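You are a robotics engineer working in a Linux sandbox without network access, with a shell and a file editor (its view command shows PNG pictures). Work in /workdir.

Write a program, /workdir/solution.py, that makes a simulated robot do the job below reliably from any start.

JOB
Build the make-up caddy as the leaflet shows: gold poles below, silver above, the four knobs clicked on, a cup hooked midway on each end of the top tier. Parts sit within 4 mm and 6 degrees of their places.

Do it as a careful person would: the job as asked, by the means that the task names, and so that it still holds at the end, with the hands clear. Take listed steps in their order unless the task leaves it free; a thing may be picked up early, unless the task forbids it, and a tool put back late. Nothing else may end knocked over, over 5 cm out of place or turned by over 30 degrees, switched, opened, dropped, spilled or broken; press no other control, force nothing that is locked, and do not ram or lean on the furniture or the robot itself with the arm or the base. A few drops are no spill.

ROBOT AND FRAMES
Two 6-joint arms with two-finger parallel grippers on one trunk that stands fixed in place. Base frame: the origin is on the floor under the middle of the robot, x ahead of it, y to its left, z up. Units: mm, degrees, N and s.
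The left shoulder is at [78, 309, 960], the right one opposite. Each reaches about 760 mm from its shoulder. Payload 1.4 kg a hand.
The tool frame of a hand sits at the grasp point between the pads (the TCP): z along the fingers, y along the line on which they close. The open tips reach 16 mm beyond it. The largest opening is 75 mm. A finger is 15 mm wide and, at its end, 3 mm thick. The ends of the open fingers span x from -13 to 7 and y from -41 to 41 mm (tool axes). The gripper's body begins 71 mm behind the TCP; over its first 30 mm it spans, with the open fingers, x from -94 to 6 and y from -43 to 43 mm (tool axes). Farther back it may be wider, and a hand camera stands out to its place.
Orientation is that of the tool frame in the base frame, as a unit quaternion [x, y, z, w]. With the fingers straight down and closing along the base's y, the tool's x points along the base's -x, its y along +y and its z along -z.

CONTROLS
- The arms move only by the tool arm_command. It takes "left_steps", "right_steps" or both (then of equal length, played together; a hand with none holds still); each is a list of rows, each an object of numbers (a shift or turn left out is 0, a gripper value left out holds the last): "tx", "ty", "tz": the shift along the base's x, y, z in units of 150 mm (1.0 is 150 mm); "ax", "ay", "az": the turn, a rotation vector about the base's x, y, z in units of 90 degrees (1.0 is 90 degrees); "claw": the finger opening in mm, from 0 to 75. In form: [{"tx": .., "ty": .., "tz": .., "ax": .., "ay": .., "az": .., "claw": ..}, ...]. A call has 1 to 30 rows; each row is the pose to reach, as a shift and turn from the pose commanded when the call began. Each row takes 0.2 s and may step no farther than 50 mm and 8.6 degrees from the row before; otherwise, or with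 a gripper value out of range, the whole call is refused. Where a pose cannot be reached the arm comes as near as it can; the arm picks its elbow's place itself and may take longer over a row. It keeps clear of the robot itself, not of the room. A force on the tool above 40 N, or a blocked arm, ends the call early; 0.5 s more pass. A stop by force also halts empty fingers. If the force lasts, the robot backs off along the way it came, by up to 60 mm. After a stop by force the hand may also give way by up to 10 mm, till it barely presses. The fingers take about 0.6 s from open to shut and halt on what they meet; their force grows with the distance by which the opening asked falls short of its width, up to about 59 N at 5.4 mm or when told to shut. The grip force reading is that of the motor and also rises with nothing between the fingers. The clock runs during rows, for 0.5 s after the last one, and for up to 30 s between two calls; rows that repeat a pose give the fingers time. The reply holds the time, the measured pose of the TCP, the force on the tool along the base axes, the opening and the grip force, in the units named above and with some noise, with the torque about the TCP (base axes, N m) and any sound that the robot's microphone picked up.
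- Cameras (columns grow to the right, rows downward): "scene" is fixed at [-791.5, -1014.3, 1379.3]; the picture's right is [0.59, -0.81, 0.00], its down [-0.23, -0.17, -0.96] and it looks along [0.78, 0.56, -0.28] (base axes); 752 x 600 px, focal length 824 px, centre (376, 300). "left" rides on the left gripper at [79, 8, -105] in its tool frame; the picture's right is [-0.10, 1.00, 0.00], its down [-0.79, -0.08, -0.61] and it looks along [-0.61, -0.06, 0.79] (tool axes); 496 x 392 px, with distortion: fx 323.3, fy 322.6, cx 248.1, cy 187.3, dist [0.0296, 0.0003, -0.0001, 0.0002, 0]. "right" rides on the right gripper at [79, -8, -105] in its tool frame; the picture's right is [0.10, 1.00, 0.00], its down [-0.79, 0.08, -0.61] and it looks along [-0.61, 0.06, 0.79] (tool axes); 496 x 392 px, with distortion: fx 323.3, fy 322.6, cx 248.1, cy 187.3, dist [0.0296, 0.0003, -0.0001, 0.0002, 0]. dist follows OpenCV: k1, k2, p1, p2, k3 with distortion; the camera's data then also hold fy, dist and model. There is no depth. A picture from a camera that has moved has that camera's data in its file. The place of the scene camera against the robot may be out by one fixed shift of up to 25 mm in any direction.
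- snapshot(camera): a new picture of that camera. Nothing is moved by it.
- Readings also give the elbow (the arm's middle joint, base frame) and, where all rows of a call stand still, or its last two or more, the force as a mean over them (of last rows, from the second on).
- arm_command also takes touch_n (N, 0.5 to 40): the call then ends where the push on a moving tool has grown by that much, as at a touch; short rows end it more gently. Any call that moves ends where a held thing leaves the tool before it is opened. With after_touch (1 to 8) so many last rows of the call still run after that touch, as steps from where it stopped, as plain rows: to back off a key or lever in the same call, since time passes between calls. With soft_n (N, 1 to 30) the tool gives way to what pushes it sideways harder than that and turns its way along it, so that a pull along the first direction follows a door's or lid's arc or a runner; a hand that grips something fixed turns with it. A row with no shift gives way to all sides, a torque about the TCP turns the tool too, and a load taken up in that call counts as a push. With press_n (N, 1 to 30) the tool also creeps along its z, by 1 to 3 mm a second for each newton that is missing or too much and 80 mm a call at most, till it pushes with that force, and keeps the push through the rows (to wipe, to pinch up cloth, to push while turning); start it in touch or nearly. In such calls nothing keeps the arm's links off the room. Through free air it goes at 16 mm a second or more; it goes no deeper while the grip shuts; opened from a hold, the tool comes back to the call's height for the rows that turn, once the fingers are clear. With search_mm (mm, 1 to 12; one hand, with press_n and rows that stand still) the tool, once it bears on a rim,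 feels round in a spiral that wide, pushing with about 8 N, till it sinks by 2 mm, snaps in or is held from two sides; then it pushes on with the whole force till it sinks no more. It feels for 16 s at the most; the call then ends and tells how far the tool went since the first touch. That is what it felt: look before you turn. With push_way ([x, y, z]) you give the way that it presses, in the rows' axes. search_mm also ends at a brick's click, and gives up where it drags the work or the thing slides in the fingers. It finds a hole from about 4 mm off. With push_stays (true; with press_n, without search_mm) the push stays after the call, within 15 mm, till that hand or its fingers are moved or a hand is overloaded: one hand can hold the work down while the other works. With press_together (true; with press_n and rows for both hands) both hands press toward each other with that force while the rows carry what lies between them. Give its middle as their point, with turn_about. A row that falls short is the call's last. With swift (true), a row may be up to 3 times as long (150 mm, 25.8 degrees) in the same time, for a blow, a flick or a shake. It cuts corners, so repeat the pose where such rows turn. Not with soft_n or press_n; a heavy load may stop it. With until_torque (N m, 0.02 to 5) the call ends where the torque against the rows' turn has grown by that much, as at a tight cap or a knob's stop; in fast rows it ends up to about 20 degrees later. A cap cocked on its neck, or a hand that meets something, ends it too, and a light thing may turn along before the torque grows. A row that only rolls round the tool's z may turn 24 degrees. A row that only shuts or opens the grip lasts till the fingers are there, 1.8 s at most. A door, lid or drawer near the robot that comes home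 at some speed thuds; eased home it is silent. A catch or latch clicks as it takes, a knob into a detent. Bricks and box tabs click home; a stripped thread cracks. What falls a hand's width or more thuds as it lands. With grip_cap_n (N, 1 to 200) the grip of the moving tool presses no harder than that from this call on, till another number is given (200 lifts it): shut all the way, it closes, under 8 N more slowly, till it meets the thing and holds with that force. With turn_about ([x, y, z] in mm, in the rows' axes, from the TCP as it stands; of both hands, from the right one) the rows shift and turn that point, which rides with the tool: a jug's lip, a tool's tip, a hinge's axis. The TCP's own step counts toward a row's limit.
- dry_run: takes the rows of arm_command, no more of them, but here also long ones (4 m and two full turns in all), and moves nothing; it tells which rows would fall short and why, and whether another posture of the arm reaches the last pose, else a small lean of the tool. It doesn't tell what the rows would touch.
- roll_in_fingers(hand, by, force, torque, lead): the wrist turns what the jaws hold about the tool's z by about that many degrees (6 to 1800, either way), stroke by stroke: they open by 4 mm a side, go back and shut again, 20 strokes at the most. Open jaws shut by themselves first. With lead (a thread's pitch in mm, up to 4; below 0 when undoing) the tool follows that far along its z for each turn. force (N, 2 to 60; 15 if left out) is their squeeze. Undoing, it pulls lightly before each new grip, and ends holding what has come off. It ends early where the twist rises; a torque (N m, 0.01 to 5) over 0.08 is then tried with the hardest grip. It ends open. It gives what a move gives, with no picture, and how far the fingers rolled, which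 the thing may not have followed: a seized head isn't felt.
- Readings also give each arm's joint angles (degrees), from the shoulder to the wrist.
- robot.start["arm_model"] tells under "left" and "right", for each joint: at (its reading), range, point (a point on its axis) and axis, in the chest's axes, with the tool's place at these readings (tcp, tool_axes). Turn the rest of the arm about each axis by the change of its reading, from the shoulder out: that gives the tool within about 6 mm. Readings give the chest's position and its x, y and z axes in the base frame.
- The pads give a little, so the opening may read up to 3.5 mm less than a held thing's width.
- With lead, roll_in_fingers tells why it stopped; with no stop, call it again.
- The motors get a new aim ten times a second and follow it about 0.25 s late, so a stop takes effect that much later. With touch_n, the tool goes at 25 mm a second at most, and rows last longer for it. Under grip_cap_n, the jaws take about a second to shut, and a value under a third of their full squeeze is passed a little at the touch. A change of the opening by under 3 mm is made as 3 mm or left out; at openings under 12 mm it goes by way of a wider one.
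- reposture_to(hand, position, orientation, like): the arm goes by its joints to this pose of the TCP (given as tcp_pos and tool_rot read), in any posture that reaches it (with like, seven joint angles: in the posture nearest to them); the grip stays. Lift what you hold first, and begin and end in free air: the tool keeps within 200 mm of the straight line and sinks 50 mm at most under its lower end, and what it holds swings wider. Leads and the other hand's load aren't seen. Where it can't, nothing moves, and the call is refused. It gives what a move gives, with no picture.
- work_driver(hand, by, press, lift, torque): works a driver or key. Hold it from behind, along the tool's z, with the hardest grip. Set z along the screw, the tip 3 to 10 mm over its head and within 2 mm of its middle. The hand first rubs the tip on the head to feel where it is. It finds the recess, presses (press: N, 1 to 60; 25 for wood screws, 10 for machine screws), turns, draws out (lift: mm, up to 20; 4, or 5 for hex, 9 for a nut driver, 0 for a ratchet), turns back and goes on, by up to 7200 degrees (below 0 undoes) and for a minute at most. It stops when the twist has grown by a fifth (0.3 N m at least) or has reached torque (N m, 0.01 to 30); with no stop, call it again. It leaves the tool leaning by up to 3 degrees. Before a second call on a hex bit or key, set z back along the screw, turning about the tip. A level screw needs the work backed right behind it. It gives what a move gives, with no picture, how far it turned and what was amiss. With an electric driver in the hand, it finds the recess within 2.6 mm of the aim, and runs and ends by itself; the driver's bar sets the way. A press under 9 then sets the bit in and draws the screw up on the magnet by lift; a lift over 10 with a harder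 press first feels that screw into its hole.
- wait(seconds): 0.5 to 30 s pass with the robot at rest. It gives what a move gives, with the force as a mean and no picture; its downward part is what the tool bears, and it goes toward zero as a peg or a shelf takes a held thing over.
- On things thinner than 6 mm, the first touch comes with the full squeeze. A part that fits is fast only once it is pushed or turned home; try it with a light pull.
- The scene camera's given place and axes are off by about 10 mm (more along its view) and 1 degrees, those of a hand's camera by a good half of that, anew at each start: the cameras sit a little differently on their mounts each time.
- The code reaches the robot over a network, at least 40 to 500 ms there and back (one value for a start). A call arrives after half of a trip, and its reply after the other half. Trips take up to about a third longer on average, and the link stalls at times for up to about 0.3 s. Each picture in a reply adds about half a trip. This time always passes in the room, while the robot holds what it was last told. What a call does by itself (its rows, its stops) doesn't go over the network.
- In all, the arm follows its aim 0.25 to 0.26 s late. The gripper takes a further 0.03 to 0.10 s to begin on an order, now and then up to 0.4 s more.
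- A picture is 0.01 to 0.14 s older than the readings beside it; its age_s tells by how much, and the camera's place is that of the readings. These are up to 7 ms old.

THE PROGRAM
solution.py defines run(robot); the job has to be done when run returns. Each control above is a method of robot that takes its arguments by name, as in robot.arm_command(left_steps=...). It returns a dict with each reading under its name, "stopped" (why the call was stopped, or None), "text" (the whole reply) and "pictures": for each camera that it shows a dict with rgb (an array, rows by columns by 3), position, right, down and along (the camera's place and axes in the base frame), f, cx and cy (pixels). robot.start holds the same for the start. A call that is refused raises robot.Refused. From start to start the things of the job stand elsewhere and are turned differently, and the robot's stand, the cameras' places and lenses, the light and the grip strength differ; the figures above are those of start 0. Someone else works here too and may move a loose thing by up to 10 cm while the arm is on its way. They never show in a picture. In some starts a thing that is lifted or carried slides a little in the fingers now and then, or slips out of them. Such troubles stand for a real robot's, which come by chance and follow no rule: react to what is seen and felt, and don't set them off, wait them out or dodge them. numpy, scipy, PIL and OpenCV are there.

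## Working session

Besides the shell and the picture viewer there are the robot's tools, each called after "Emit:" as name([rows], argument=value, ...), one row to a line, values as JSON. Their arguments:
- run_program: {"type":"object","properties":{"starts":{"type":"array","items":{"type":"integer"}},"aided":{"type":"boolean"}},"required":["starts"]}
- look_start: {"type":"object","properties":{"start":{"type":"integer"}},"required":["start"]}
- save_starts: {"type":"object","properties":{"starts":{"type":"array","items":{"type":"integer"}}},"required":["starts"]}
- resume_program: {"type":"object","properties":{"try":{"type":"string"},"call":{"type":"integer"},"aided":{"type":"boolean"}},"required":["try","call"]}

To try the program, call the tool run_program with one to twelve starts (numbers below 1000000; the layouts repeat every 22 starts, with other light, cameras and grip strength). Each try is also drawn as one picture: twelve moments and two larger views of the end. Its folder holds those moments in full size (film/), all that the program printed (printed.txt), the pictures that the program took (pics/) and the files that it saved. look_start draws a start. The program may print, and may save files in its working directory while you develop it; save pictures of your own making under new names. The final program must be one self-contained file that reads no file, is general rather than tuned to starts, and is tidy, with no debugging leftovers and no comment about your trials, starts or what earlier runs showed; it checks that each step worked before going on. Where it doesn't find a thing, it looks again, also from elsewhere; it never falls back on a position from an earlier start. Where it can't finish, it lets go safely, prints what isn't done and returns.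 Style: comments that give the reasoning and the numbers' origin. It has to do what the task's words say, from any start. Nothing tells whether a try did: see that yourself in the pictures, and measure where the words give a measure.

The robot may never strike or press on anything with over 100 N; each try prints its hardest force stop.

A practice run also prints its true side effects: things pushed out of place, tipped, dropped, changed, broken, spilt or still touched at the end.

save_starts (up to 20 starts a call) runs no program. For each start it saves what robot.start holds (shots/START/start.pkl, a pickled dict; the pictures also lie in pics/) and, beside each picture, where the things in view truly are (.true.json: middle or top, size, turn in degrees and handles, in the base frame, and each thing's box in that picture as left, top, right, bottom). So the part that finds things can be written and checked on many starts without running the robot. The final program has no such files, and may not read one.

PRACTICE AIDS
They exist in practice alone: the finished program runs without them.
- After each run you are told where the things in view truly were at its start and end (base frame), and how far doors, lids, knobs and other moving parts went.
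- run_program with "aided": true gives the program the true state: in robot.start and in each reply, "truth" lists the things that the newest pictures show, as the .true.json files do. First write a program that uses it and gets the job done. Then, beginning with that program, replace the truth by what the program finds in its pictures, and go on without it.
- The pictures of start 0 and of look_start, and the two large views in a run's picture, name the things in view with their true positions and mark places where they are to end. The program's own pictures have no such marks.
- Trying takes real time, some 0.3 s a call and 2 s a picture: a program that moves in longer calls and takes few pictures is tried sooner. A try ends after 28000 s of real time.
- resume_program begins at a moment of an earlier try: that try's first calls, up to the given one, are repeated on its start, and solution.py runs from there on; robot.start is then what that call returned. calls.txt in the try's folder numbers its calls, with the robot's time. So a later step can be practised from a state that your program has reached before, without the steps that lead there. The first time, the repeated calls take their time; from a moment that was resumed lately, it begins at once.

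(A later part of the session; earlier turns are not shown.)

View /workdir/tmp/m0.png

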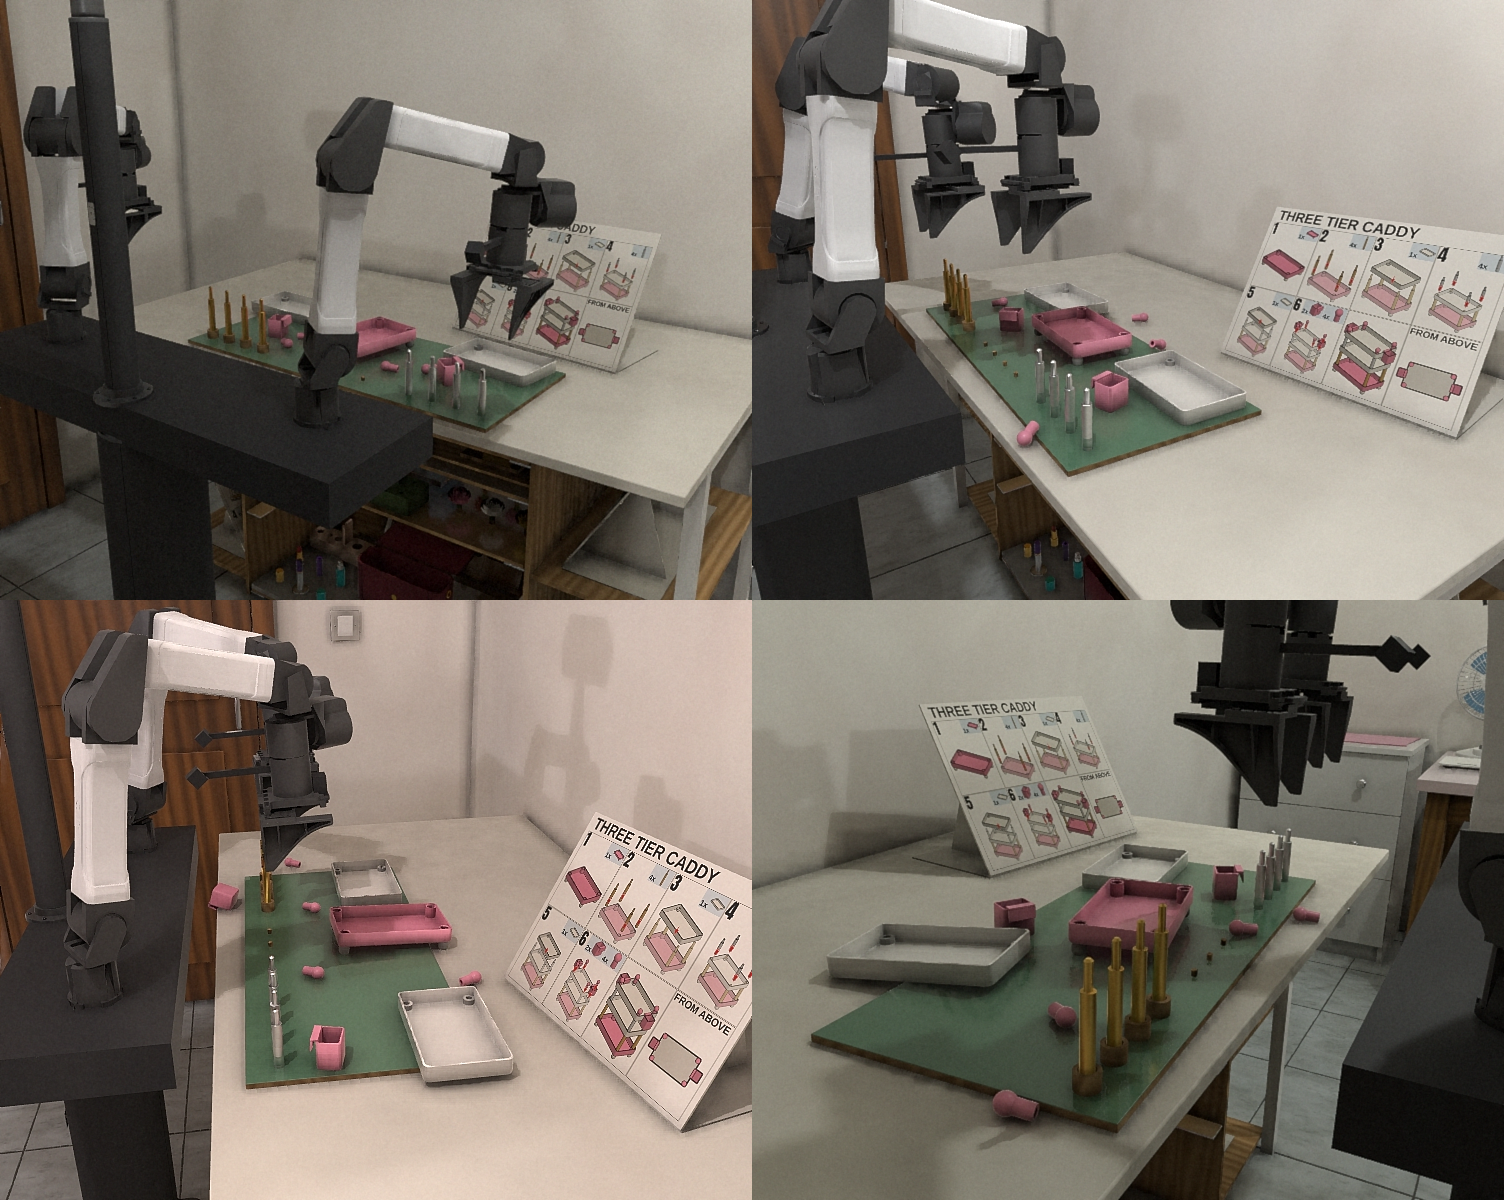

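View /workdir/tmp/m4.png

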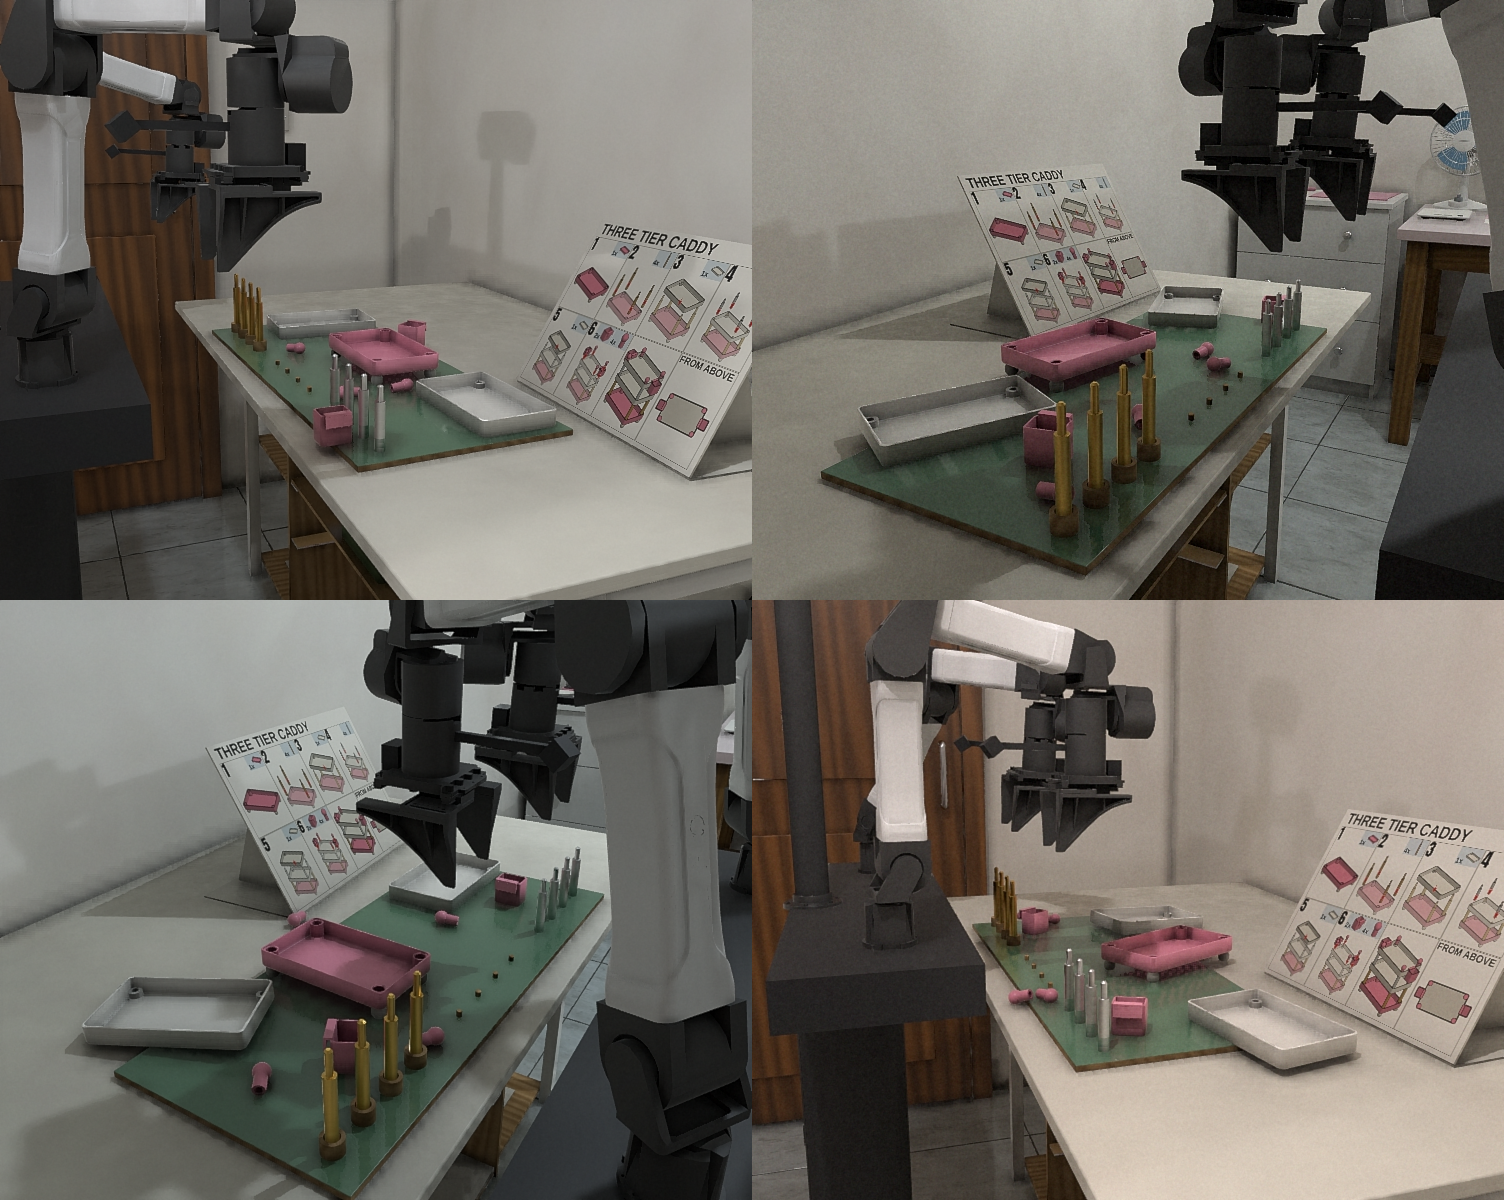

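View /workdir/tmp/m8.png

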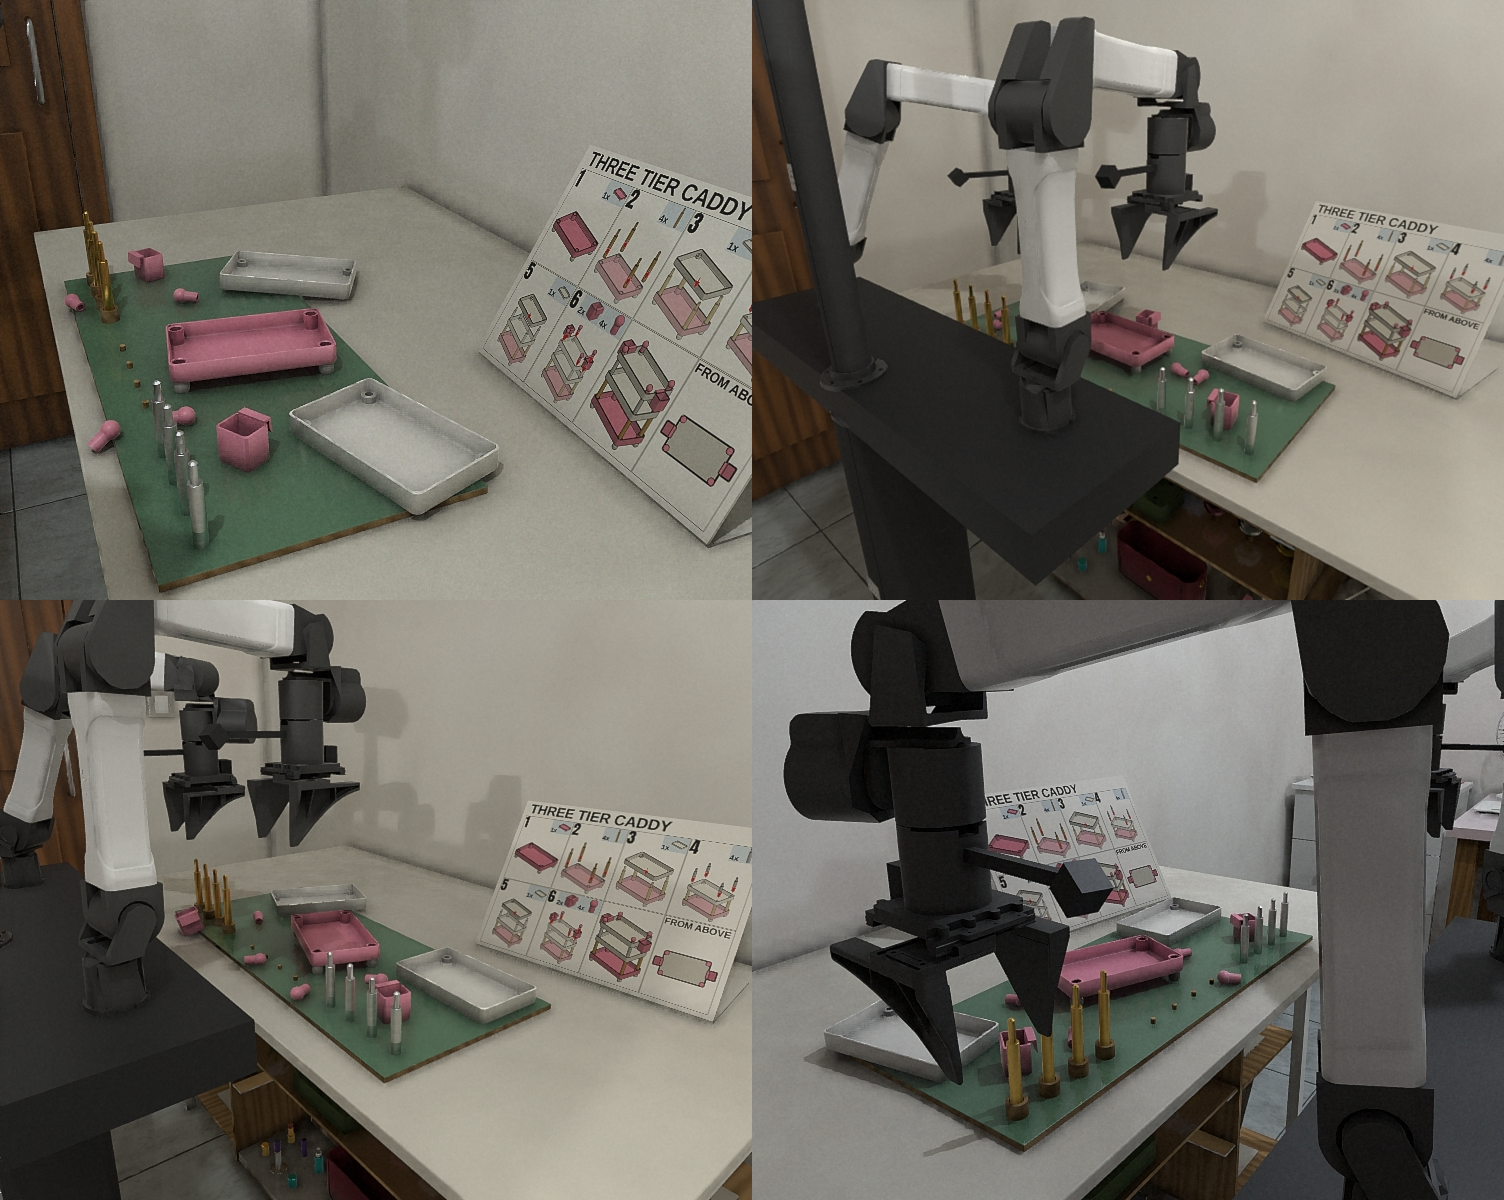

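View /workdir/tmp/m12.png

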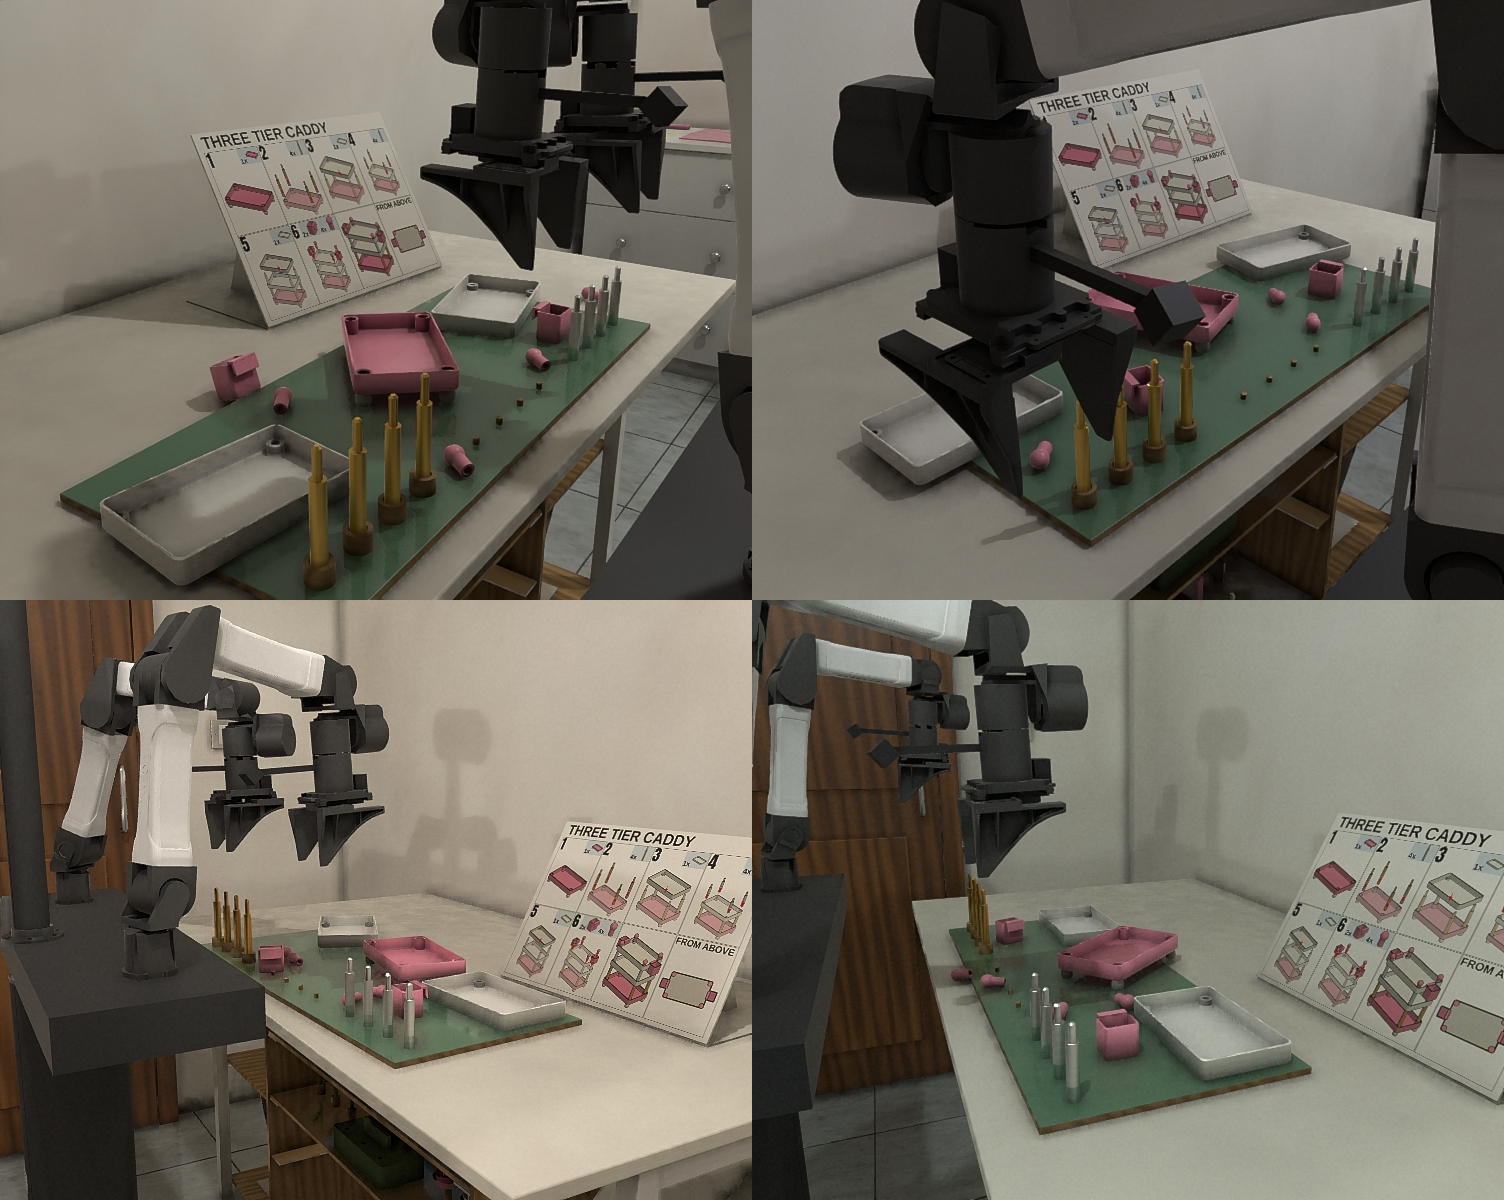

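View /workdir/tmp/m16.png

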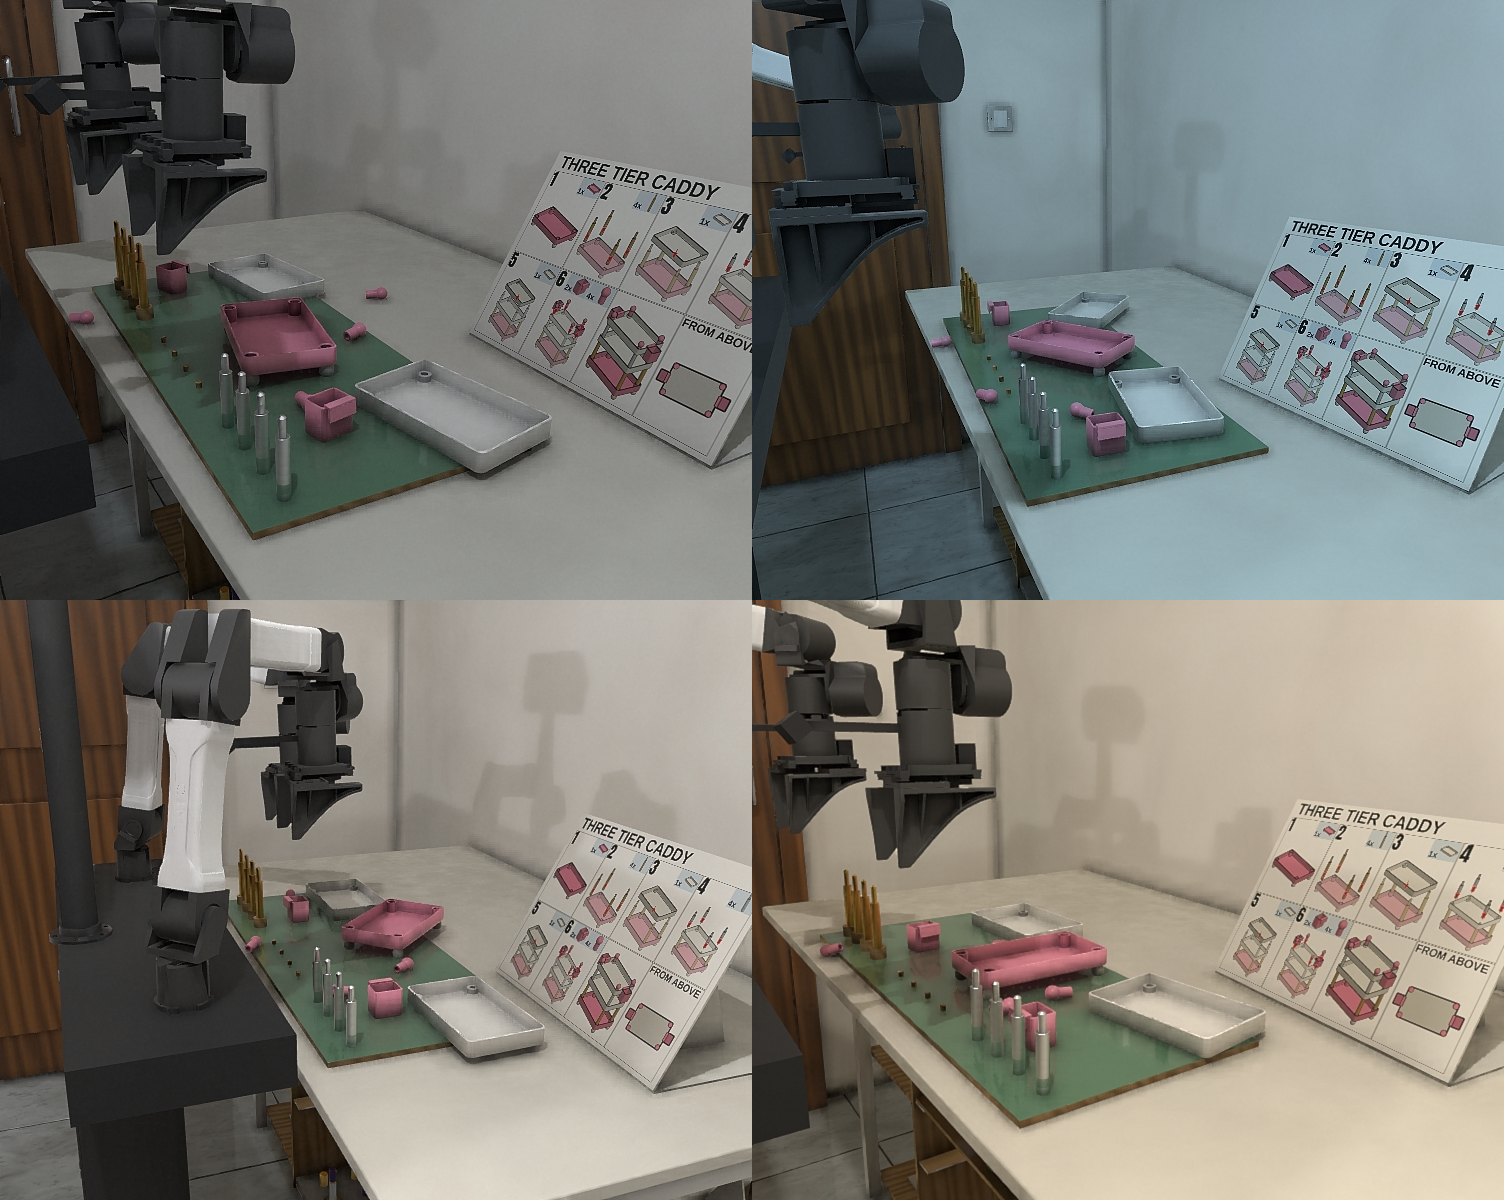

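```bash
cd /workdir; python3 -c "
import cv2, numpy as np
a=cv2.imread('shots/16/pics/000_scene.png')[140:470,460:752]
b=cv2.imread('shots/8/pics/000_scene.png')[140:550,470:752]
c=cv2.imread('shots/17/pics/000_scene.png')[200:500,460:752]
cv2.imwrite('tmp/leaf.png',np.hstack([cv2.resize(b,(760,1100),interpolation=cv2.INTER_CUBIC),cv2.resize(c,(1000,1100),interpolation=cv2.INTER_CUBIC)]))
b=cv2.imread('shots/8/pics/000_scene.png')[200:560,50:510]
cv2.imwrite('tmp/parts.png',cv2.resize(b,None,fx=3.3,fy=3.3,interpolation=cv2.INTER_CUBIC))
"
```

```text
(no output)
```

View /workdir/tmp/leaf.png

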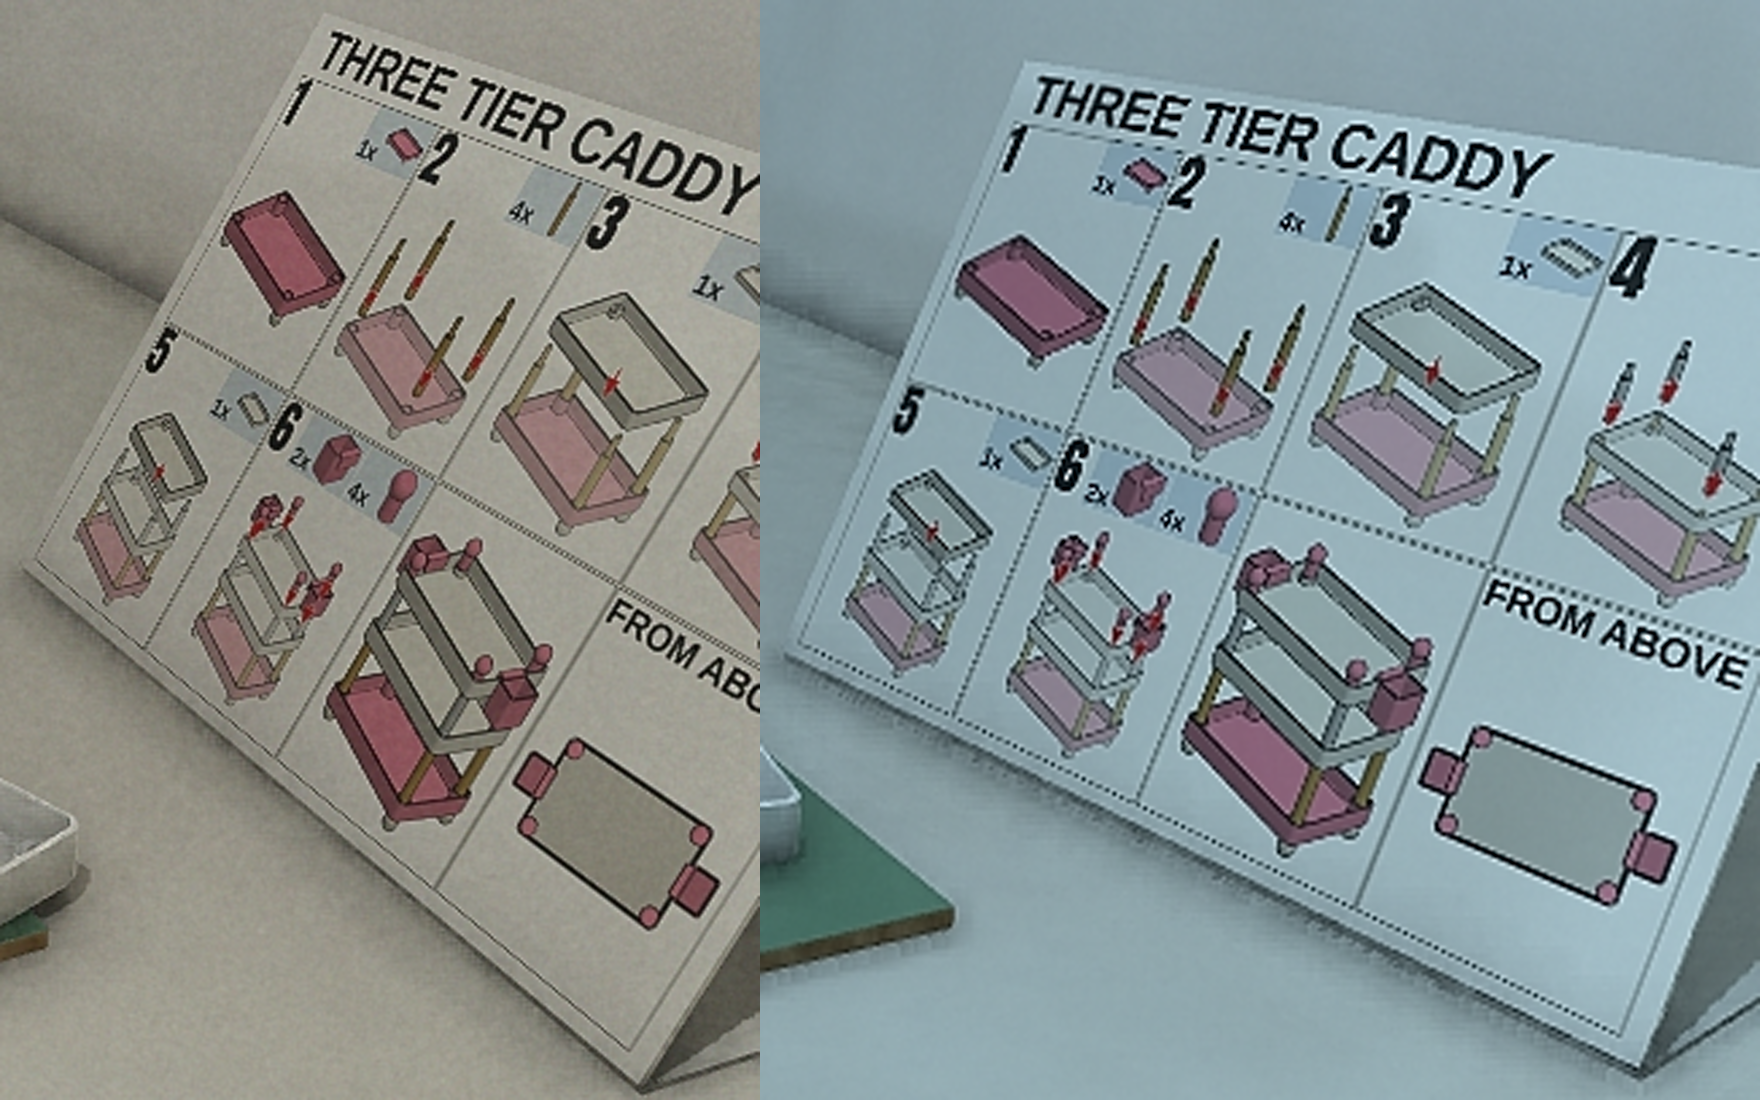

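View /workdir/tmp/parts.png

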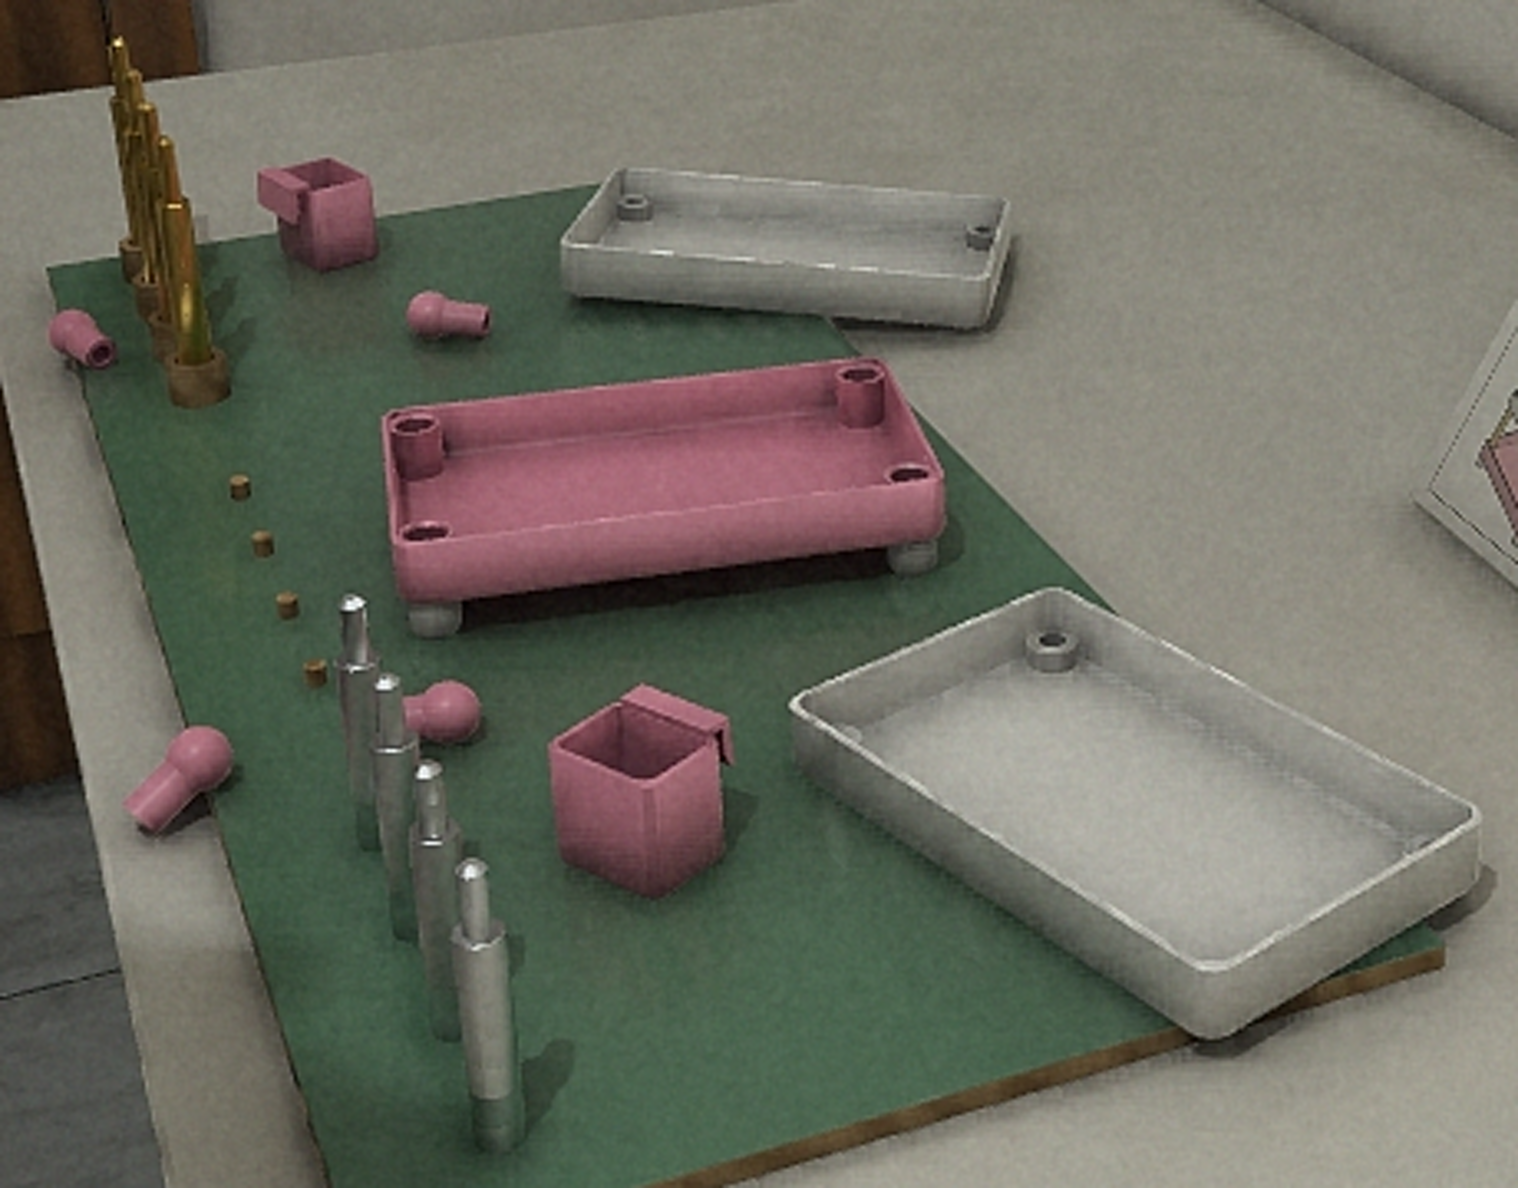

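```bash
cd /workdir; cat > solution.py <<'EOF'
import time, pickle, os, numpy as np
def run(robot):
    print([a for a in dir(robot) if not a.startswith('_')])
    print(os.getcwd(), os.cpu_count())
    print(robot.start.keys())
    print(robot.start.get('truth'))
    def show(tag, r, t0):
        print('---', tag, round(time.time()-t0,2), {k:(list(v.keys()) if k=='pictures' else v) for k,v in r.items() if k not in ('truth',) and (k in('text','pictures','stopped') or k not in robot.start)})
    t=time.time(); r=robot.arm_command(right_steps=[{'tx':0.2*i,'ty':0.1*i} for i in range(1,6)]); show('move',r,t)
    t=time.time(); r=robot.wait(seconds=1); show('wait',r,t)
    t=time.time(); r=robot.snapshot(camera='right'); show('snap',r,t)
    print(r.get('truth'))
    t=time.time(); r=robot.dry_run(right_steps=[{'tx':3.0}]); show('dry',r,t)
    t=time.time(); r=robot.arm_command(right_steps=[{'tz':-0.1,'claw':0}]*4, touch_n=10); show('move',r,t)
    t=time.time(); r=robot.arm_command(right_steps=[{'tz':0.1,'claw':40}]*2, left_steps=[{'tz':0.1}]*2); show('move',r,t)
EOF
```

```text
(no output)
```

Emit:
run_program(starts=[0], aided=true)

```text
start 0: the program ran to its end; ended at 9 s after 6 calls; force stops 0; side effects: none; picture: runs/003_start0/film.png
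truly, at the start (base frame, mm): pink caddy base middle [559.0, -17.0, 775.0], turned 168.0 degrees; white caddy tier middle [675.0, 277.0, 767.0], turned 86.0 degrees; white caddy tier middle [636.0, -297.0, 767.0], turned 81.0 degrees; long gold pole middle [430.0, 310.0, 813.0], turned -91.0 degrees; short silver pole middle [412.0, -380.0, 797.0], turned -91.0 degrees; long gold pole middle [429.0, 258.0, 813.0], turned -91.0 degrees; short silver pole middle [414.0, -328.0, 797.0], turned -91.0 degrees; long gold pole middle [427.0, 206.0, 813.0], turned -91.0 degrees; short silver pole middle [415.0, -276.0, 797.0], turned -91.0 degrees; long gold pole middle [426.0, 154.0, 813.0], turned -91.0 degrees; short silver pole middle [416.0, -224.0, 797.0], turned -91.0 degrees; pink hanging cup middle [526.0, 196.0, 776.0], turned -162.0 degrees; pink hanging cup middle [512.0, -258.0, 776.0], turned -131.0 degrees; pink ball knob middle [476.0, 131.0, 764.0], turned 63.0 degrees; pink ball knob middle [538.0, 128.0, 764.0], turned 119.0 degrees; pink ball knob middle [526.0, -200.0, 764.0], turned -10.0 degrees
truly, at the end (base frame, mm): pink caddy base middle [559.0, -17.0, 775.0], turned 168.0 degrees; white caddy tier middle [675.0, 277.0, 767.0], turned 86.0 degrees; white caddy tier middle [636.0, -297.0, 767.0], turned 81.0 degrees; long gold pole middle [430.0, 310.0, 813.0], turned -91.0 degrees; short silver pole middle [412.0, -380.0, 797.0], turned -91.0 degrees; long gold pole middle [429.0, 258.0, 813.0], turned -91.0 degrees; short silver pole middle [414.0, -328.0, 797.0], turned -91.0 degrees; long gold pole middle [427.0, 206.0, 813.0], turned -91.0 degrees; short silver pole middle [415.0, -276.0, 797.0], turned -91.0 degrees; long gold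 pole middle [426.0, 154.0, 813.0], turned -91.0 degrees; short silver pole middle [416.0, -224.0, 797.0], turned -91.0 degrees; pink hanging cup middle [526.0, 196.0, 776.0], turned -162.0 degrees; pink hanging cup middle [512.0, -258.0, 776.0], turned -131.0 degrees; pink ball knob middle [476.0, 131.0, 764.0], turned 63.0 degrees; pink ball knob middle [538.0, 128.0, 764.0], turned 119.0 degrees; pink ball knob middle [526.0, -200.0, 764.0], turned -10.0 degrees
 None, 'text': 'right hand would fall short: row 1 (row 1: joint 4 at its end (1 is at the shoulder); short by 420.0 mm and 0.0 degrees; no clear posture reaches the last pose from here)', 'right hand would fall short': 'row 1 (row 1: joint 4 at its end (1 is at the shoulder); short by 420.0 mm and 0.0 degrees; no clear posture reaches the last pose from here)', 'pictures': []}
--- move 1.64 {'stopped': None, 'text': "time_s: 7.2\nleft_tcp_pos: [274.9, 438.6, 985.6]\nleft_tool_rot: [-0.003, 1.0, 0.004, -0.001]\nleft_ft_force: [0.1, 0.4, -0.1]\nleft_mean force: [0.03, -0.1, 0.1]\nleft_wrist_torque: [0.0, 0.04, -0.02]\nleft_gripper_width: 74.9\nleft_grasp_force: 0.0\nleft_joint angles: [-28.0, 4.6, 0.0, 98.6, 76.7, 90.4, -27.7]\nleft_elbow: [96.1, 319.0, 1223.1]\nright_tcp_pos: [390.2, -405.6, 972.5]\nright_tool_rot: [0.001, 1.0, -0.001, -0.004]\nright_ft_force: [1.3, -0.2, 1.7]\nright_mean force: [0.54, -0.2, 0.36]\nright_wrist_torque: [0.02, 0.03, -0.01]\nright_gripper_width: 0.0\nright_grasp_force: 40.9\nright_joint angles: [-15.7, 26.8, 0.0, 73.2, 80.4, 90.2, -15.5]\nright_elbow: [194.1, -337.1, 1196.0]\nright joints allow a turn about the tool's z of: [140.0, -100.0]\nchest position: [0.2, 0.0, 960.1]\nchest axes: [[1.0, 0.0, 0.0], [0.0, 1.0, 0.0], [0.0, 0.0, 1.0]]", 'left_mean force': [0.03, -0.1, 0.1], 'right_mean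 force': [0.54, -0.2, 0.36], "right joints allow a turn about the tool's z of": [140.0, -100.0], 'pictures': []}
--- move 1.6 {'stopped': None, 'text': "time_s: 8.6\nleft_tcp_pos: [275.1, 439.0, 1000.7]\nleft_tool_rot: [-0.003, 1.0, 0.004, 0.001]\nleft_ft_force: [-0.9, 0.0, -1.0]\nleft_wrist_torque: [0.03, -0.01, 0.01]\nleft_gripper_width: 74.9\nleft_grasp_force: 0.0\nleft_joint angles: [-28.0, 4.6, 0.0, 95.1, 80.0, 90.4, -27.7]\nleft_elbow: [96.9, 319.0, 1223.0]\nright_tcp_pos: [391.7, -405.8, 986.9]\nright_tool_rot: [0.001, 1.0, -0.002, 0.002]\nright_ft_force: [-1.5, 1.2, 0.0]\nright_wrist_torque: [0.03, 0.0, 0.0]\nright_gripper_width: 39.9\nright_grasp_force: 0.0\nright_joint angles: [-15.6, 26.8, 0.0, 69.7, 83.2, 90.2, -15.6]\nright_elbow: [194.1, -337.1, 1196.0]\nleft joints allow a turn about the tool's z of: [90.0, -150.0]\nright joints allow a turn about the tool's z of: [140.0, -100.0]\nchest position: [0.2, 0.0, 960.1]\nchest axes: [[1.0, 0.0, 0.0], [0.0, 1.0, 0.0], [0.0, 0.0, 1.0]]", "left joints allow a turn about the tool's z of": [90.0, -150.0], "right joints allow a turn about the tool's z of": [140.0, -100.0], 'pictures': []}
```

```bash
cd /workdir; ls runs/003_start0 runs/003_start0/*/; cat runs/003_start0/calls.txt; cut -c1-900 runs/003_start0/printed.txt | head -12
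```

```text
runs/003_start0:
calls.txt
film
film.png
pics
printed.txt
solution.py

runs/003_start0/film/:
00_0s.png
01_0s.png
02_0s.png
03_7s.png
04_7s.png
05_7s.png
06_7s.png
07_7s.png
08_7s.png
09_9s.png
10_9s.png
11_9s.png

runs/003_start0/pics/:
000_left.json
000_left.png
000_right.json
000_right.png
000_scene.json
000_scene.png
003_right.json
003_right.png
1 1.8 s arm_command
2 3.8 s wait
3 4.2 s snapshot
4 4.9 s dry_run
5 7.2 s arm_command
6 8.6 s arm_command
['Refused', 'start']
/workdir/runs/003_start0 2
dict_keys(['stopped', 'text', 'time_s', 'left_tcp_pos', 'left_tool_rot', 'left_ft_force', 'left_wrist_torque', 'left_gripper_width', 'left_grasp_force', 'left_joint angles', 'left_elbow', 'right_tcp_pos', 'right_tool_rot', 'right_ft_force', 'right_wrist_torque', 'right_gripper_width', 'right_grasp_force', 'right_joint angles', 'right_elbow', 'chest position', 'chest axes', 'truth', 'pictures', 'arm_model'])
[{'name': 'pink caddy base', 'centre': [559.0, -17.0, 775.0], 'size': [200.0, 120.0, 42.0], 'yaw': 168.0, 'tilt': 0, 'foot_top_z': [754.0, 796.0]}, {'name': 'white caddy tier', 'centre': [675.0, 277.0, 767.0], 'size': [200.0, 120.0, 26.0], 'yaw': 86.0, 'tilt': 0, 'foot_top_z': [754.0, 780.0]}, {'name': 'white caddy tier', 'centre': [636.0, -297.0, 767.0], 'size': [200.0, 120.0, 26.0], 'yaw': 81.0, 'tilt': 0, 'foot_top_z': [754.0, 780.0]}, {'name': 'long gold pole', 'centre': [430.0, 310.0, 813.0], 'size': [14.0, 14.0, 118.0], 'yaw': -91.0, 'tilt': 0, 'foot_top_z': [754.0, 872.0]}, {'name': 'short silver pole', 'centre': [412.0, -380.0, 797.0], 'size': [14.0, 14.0, 87.0], 'yaw': -91.0, 'tilt': 0, 'foot_top_z': [754.0, 841.0]}, {'name': 'long gold pole', 'centre': [429.0, 258.0, 813.0], 'size': [14.0, 14.0, 118.0], 'yaw': -91.0, 'tilt': 0, 'foot_top_z': [754.0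, 872.0]}, {'name': 'short sil
--- move 1.39 {'stopped': None, 'text': "time_s: 1.8\nleft_tcp_pos: [274.9, 438.6, 985.6]\nleft_tool_rot: [-0.003, 1.0, 0.004, -0.001]\nleft_ft_force: [-0.1, 0.9, 0.1]\nleft_wrist_torque: [0.01, 0.02, -0.02]\nleft_gripper_width: 74.9\nleft_grasp_force: 0.1\nleft_joint angles: [-28.0, 4.6, 0.0, 98.6, 76.7, 90.4, -27.7]\nleft_elbow: [96.1, 319.0, 1223.1]\nright_tcp_pos: [390.7, -407.0, 987.3]\nright_tool_rot: [0.0, 1.0, -0.002, 0.001]\nright_ft_force: [-1.2, 0.3, -0.6]\nright_wrist_torque: [0.0, -0.02, -0.01]\nright_gripper_width: 74.9\nright_grasp_force: 0.1\nright_joint angles: [-15.8, 26.7, 0.0, 69.9, 83.3, 90.2, -15.8]\nright_elbow: [192.8, -337.8, 1195.8]\nright joints allow a turn about the tool's z of: [140.0, -100.0]\nchest position: [0.2, 0.0, 960.1]\nchest axes: [[1.0, 0.0, 0.0], [0.0, 1.0, 0.0], [0.0, 0.0, 1.0]]", "right joints allow a turn about the tool's z of": [140.0, -100.0
--- wait 1.41 {'stopped': None, 'text': 'time_s: 3.8\nleft_tcp_pos: [274.9, 438.6, 985.6]\nleft_tool_rot: [-0.003, 1.0, 0.004, -0.001]\nleft_ft_force: [0.3, 0.5, -0.6]\nleft_mean force: [0.15, -0.01, 0.02]\nleft_wrist_torque: [0.01, -0.01, 0.0]\nleft_gripper_width: 74.9\nleft_grasp_force: 0.0\nleft_joint angles: [-28.0, 4.6, 0.0, 98.6, 76.7, 90.4, -27.7]\nleft_elbow: [96.1, 319.0, 1223.1]\nright_tcp_pos: [390.9, -407.0, 987.3]\nright_tool_rot: [0.0, 1.0, -0.002, 0.002]\nright_ft_force: [-1.7, 0.2, -0.9]\nright_mean force: [-1.63, 0.43, -0.63]\nright_wrist_torque: [0.02, 0.03, 0.02]\nright_gripper_width: 74.9\nright_grasp_force: 0.0\nright_joint angles: [-15.8, 26.7, 0.0, 69.8, 83.3, 90.2, -15.9]\nright_elbow: [192.8, -337.8, 1195.8]\nchest position: [0.2, 0.0, 960.1]\nchest axes: [[1.0, 0.0, 0.0], [0.0, 1.0, 0.0], [0.0, 0.0, 1.0]]', 'left_mean force': [0.15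, -0.01, 0.02], 'right_mean for
--- snap 1.05 {'stopped': None, 'text': 'taken', 'taken': '', 'pictures': ['right']}
[{'name': 'pink caddy base', 'centre': [559.0, -17.0, 775.0], 'size': [200.0, 120.0, 42.0], 'yaw': 168.0, 'tilt': 0, 'foot_top_z': [754.0, 796.0]}, {'name': 'white caddy tier', 'centre': [675.0, 277.0, 767.0], 'size': [200.0, 120.0, 26.0], 'yaw': 86.0, 'tilt': 0, 'foot_top_z': [754.0, 780.0]}, {'name': 'white caddy tier', 'centre': [636.0, -297.0, 767.0], 'size': [200.0, 120.0, 26.0], 'yaw': 81.0, 'tilt': 0, 'foot_top_z': [754.0, 780.0]}, {'name': 'long gold pole', 'centre': [430.0, 310.0, 813.0], 'size': [14.0, 14.0, 118.0], 'yaw': -91.0, 'tilt': 0, 'foot_top_z': [754.0, 872.0]}, {'name': 'short silver pole', 'centre': [412.0, -380.0, 797.0], 'size': [14.0, 14.0, 87.0], 'yaw': -91.0, 'tilt': 0, 'foot_top_z': [754.0, 841.0]}, {'name': 'long gold pole', 'centre': [429.0, 258.0, 813.0], 'size': [14.0, 14.0, 118.0], 'yaw': -91.0, 'tilt': 0, 'foot_top_z': [754.0, 872.0]}, {'name': 'short sil
--- dry 0.7 {'stopped': None, 'text': 'right hand would fall short: row 1 (row 1: joint 4 at its end (1 is at the shoulder); short by 420.0 mm and 0.0 degrees; no clear posture reaches the last pose from here)', 'right hand would fall short': 'row 1 (row 1: joint 4 at its end (1 is at the shoulder); short by 420.0 mm and 0.0 degrees; no clear posture reaches the last pose from here)', 'pictures': []}
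--- move 1.64 {'stopped': None, 'text': "time_s: 7.2\nleft_tcp_pos: [274.9, 438.6, 985.6]\nleft_tool_rot: [-0.003, 1.0, 0.004, -0.001]\nleft_ft_force: [0.1, 0.4, -0.1]\nleft_mean force: [0.03, -0.1, 0.1]\nleft_wrist_torque: [0.0, 0.04, -0.02]\nleft_gripper_width: 74.9\nleft_grasp_force: 0.0\nleft_joint angles: [-28.0, 4.6, 0.0, 98.6, 76.7, 90.4, -27.7]\nleft_elbow: [96.1, 319.0, 1223.1]\nright_tcp_pos: [390.2, -405.6, 972.5]\nright_tool_rot: [0.001, 1.0, -0.001, -0.004]\nright_ft_force: [1.3, -0.2, 1.7]\nright_mean force: [0.54, -0.2, 0.36]\nright_wrist_torque: [0.02, 0.03, -0.01]\nright_gripper_width: 0.0\nright_grasp_force: 40.9\nright_joint angles: [-15.7, 26.8, 0.0, 73.2, 80.4, 90.2, -15.5]\nright_elbow: [194.1, -337.1, 1196.0]\nright joints allow a turn about the tool's z of: [140.0, -100.0]\nchest position: [0.2, 0.0, 960.1]\nchest axes: [[1.0, 0.0, 0.0], [0.0, 1.0, 0.0], [0.0, 0.0
--- move 1.6 {'stopped': None, 'text': "time_s: 8.6\nleft_tcp_pos: [275.1, 439.0, 1000.7]\nleft_tool_rot: [-0.003, 1.0, 0.004, 0.001]\nleft_ft_force: [-0.9, 0.0, -1.0]\nleft_wrist_torque: [0.03, -0.01, 0.01]\nleft_gripper_width: 74.9\nleft_grasp_force: 0.0\nleft_joint angles: [-28.0, 4.6, 0.0, 95.1, 80.0, 90.4, -27.7]\nleft_elbow: [96.9, 319.0, 1223.0]\nright_tcp_pos: [391.7, -405.8, 986.9]\nright_tool_rot: [0.001, 1.0, -0.002, 0.002]\nright_ft_force: [-1.5, 1.2, 0.0]\nright_wrist_torque: [0.03, 0.0, 0.0]\nright_gripper_width: 39.9\nright_grasp_force: 0.0\nright_joint angles: [-15.6, 26.8, 0.0, 69.7, 83.2, 90.2, -15.6]\nright_elbow: [194.1, -337.1, 1196.0]\nleft joints allow a turn about the tool's z of: [90.0, -150.0]\nright joints allow a turn about the tool's z of: [140.0, -100.0]\nchest position: [0.2, 0.0, 960.1]\nchest axes: [[1.0, 0.0, 0.0], [0.0, 1.0, 0.0], [0.0, 0.0, 1.0]]", "le
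```

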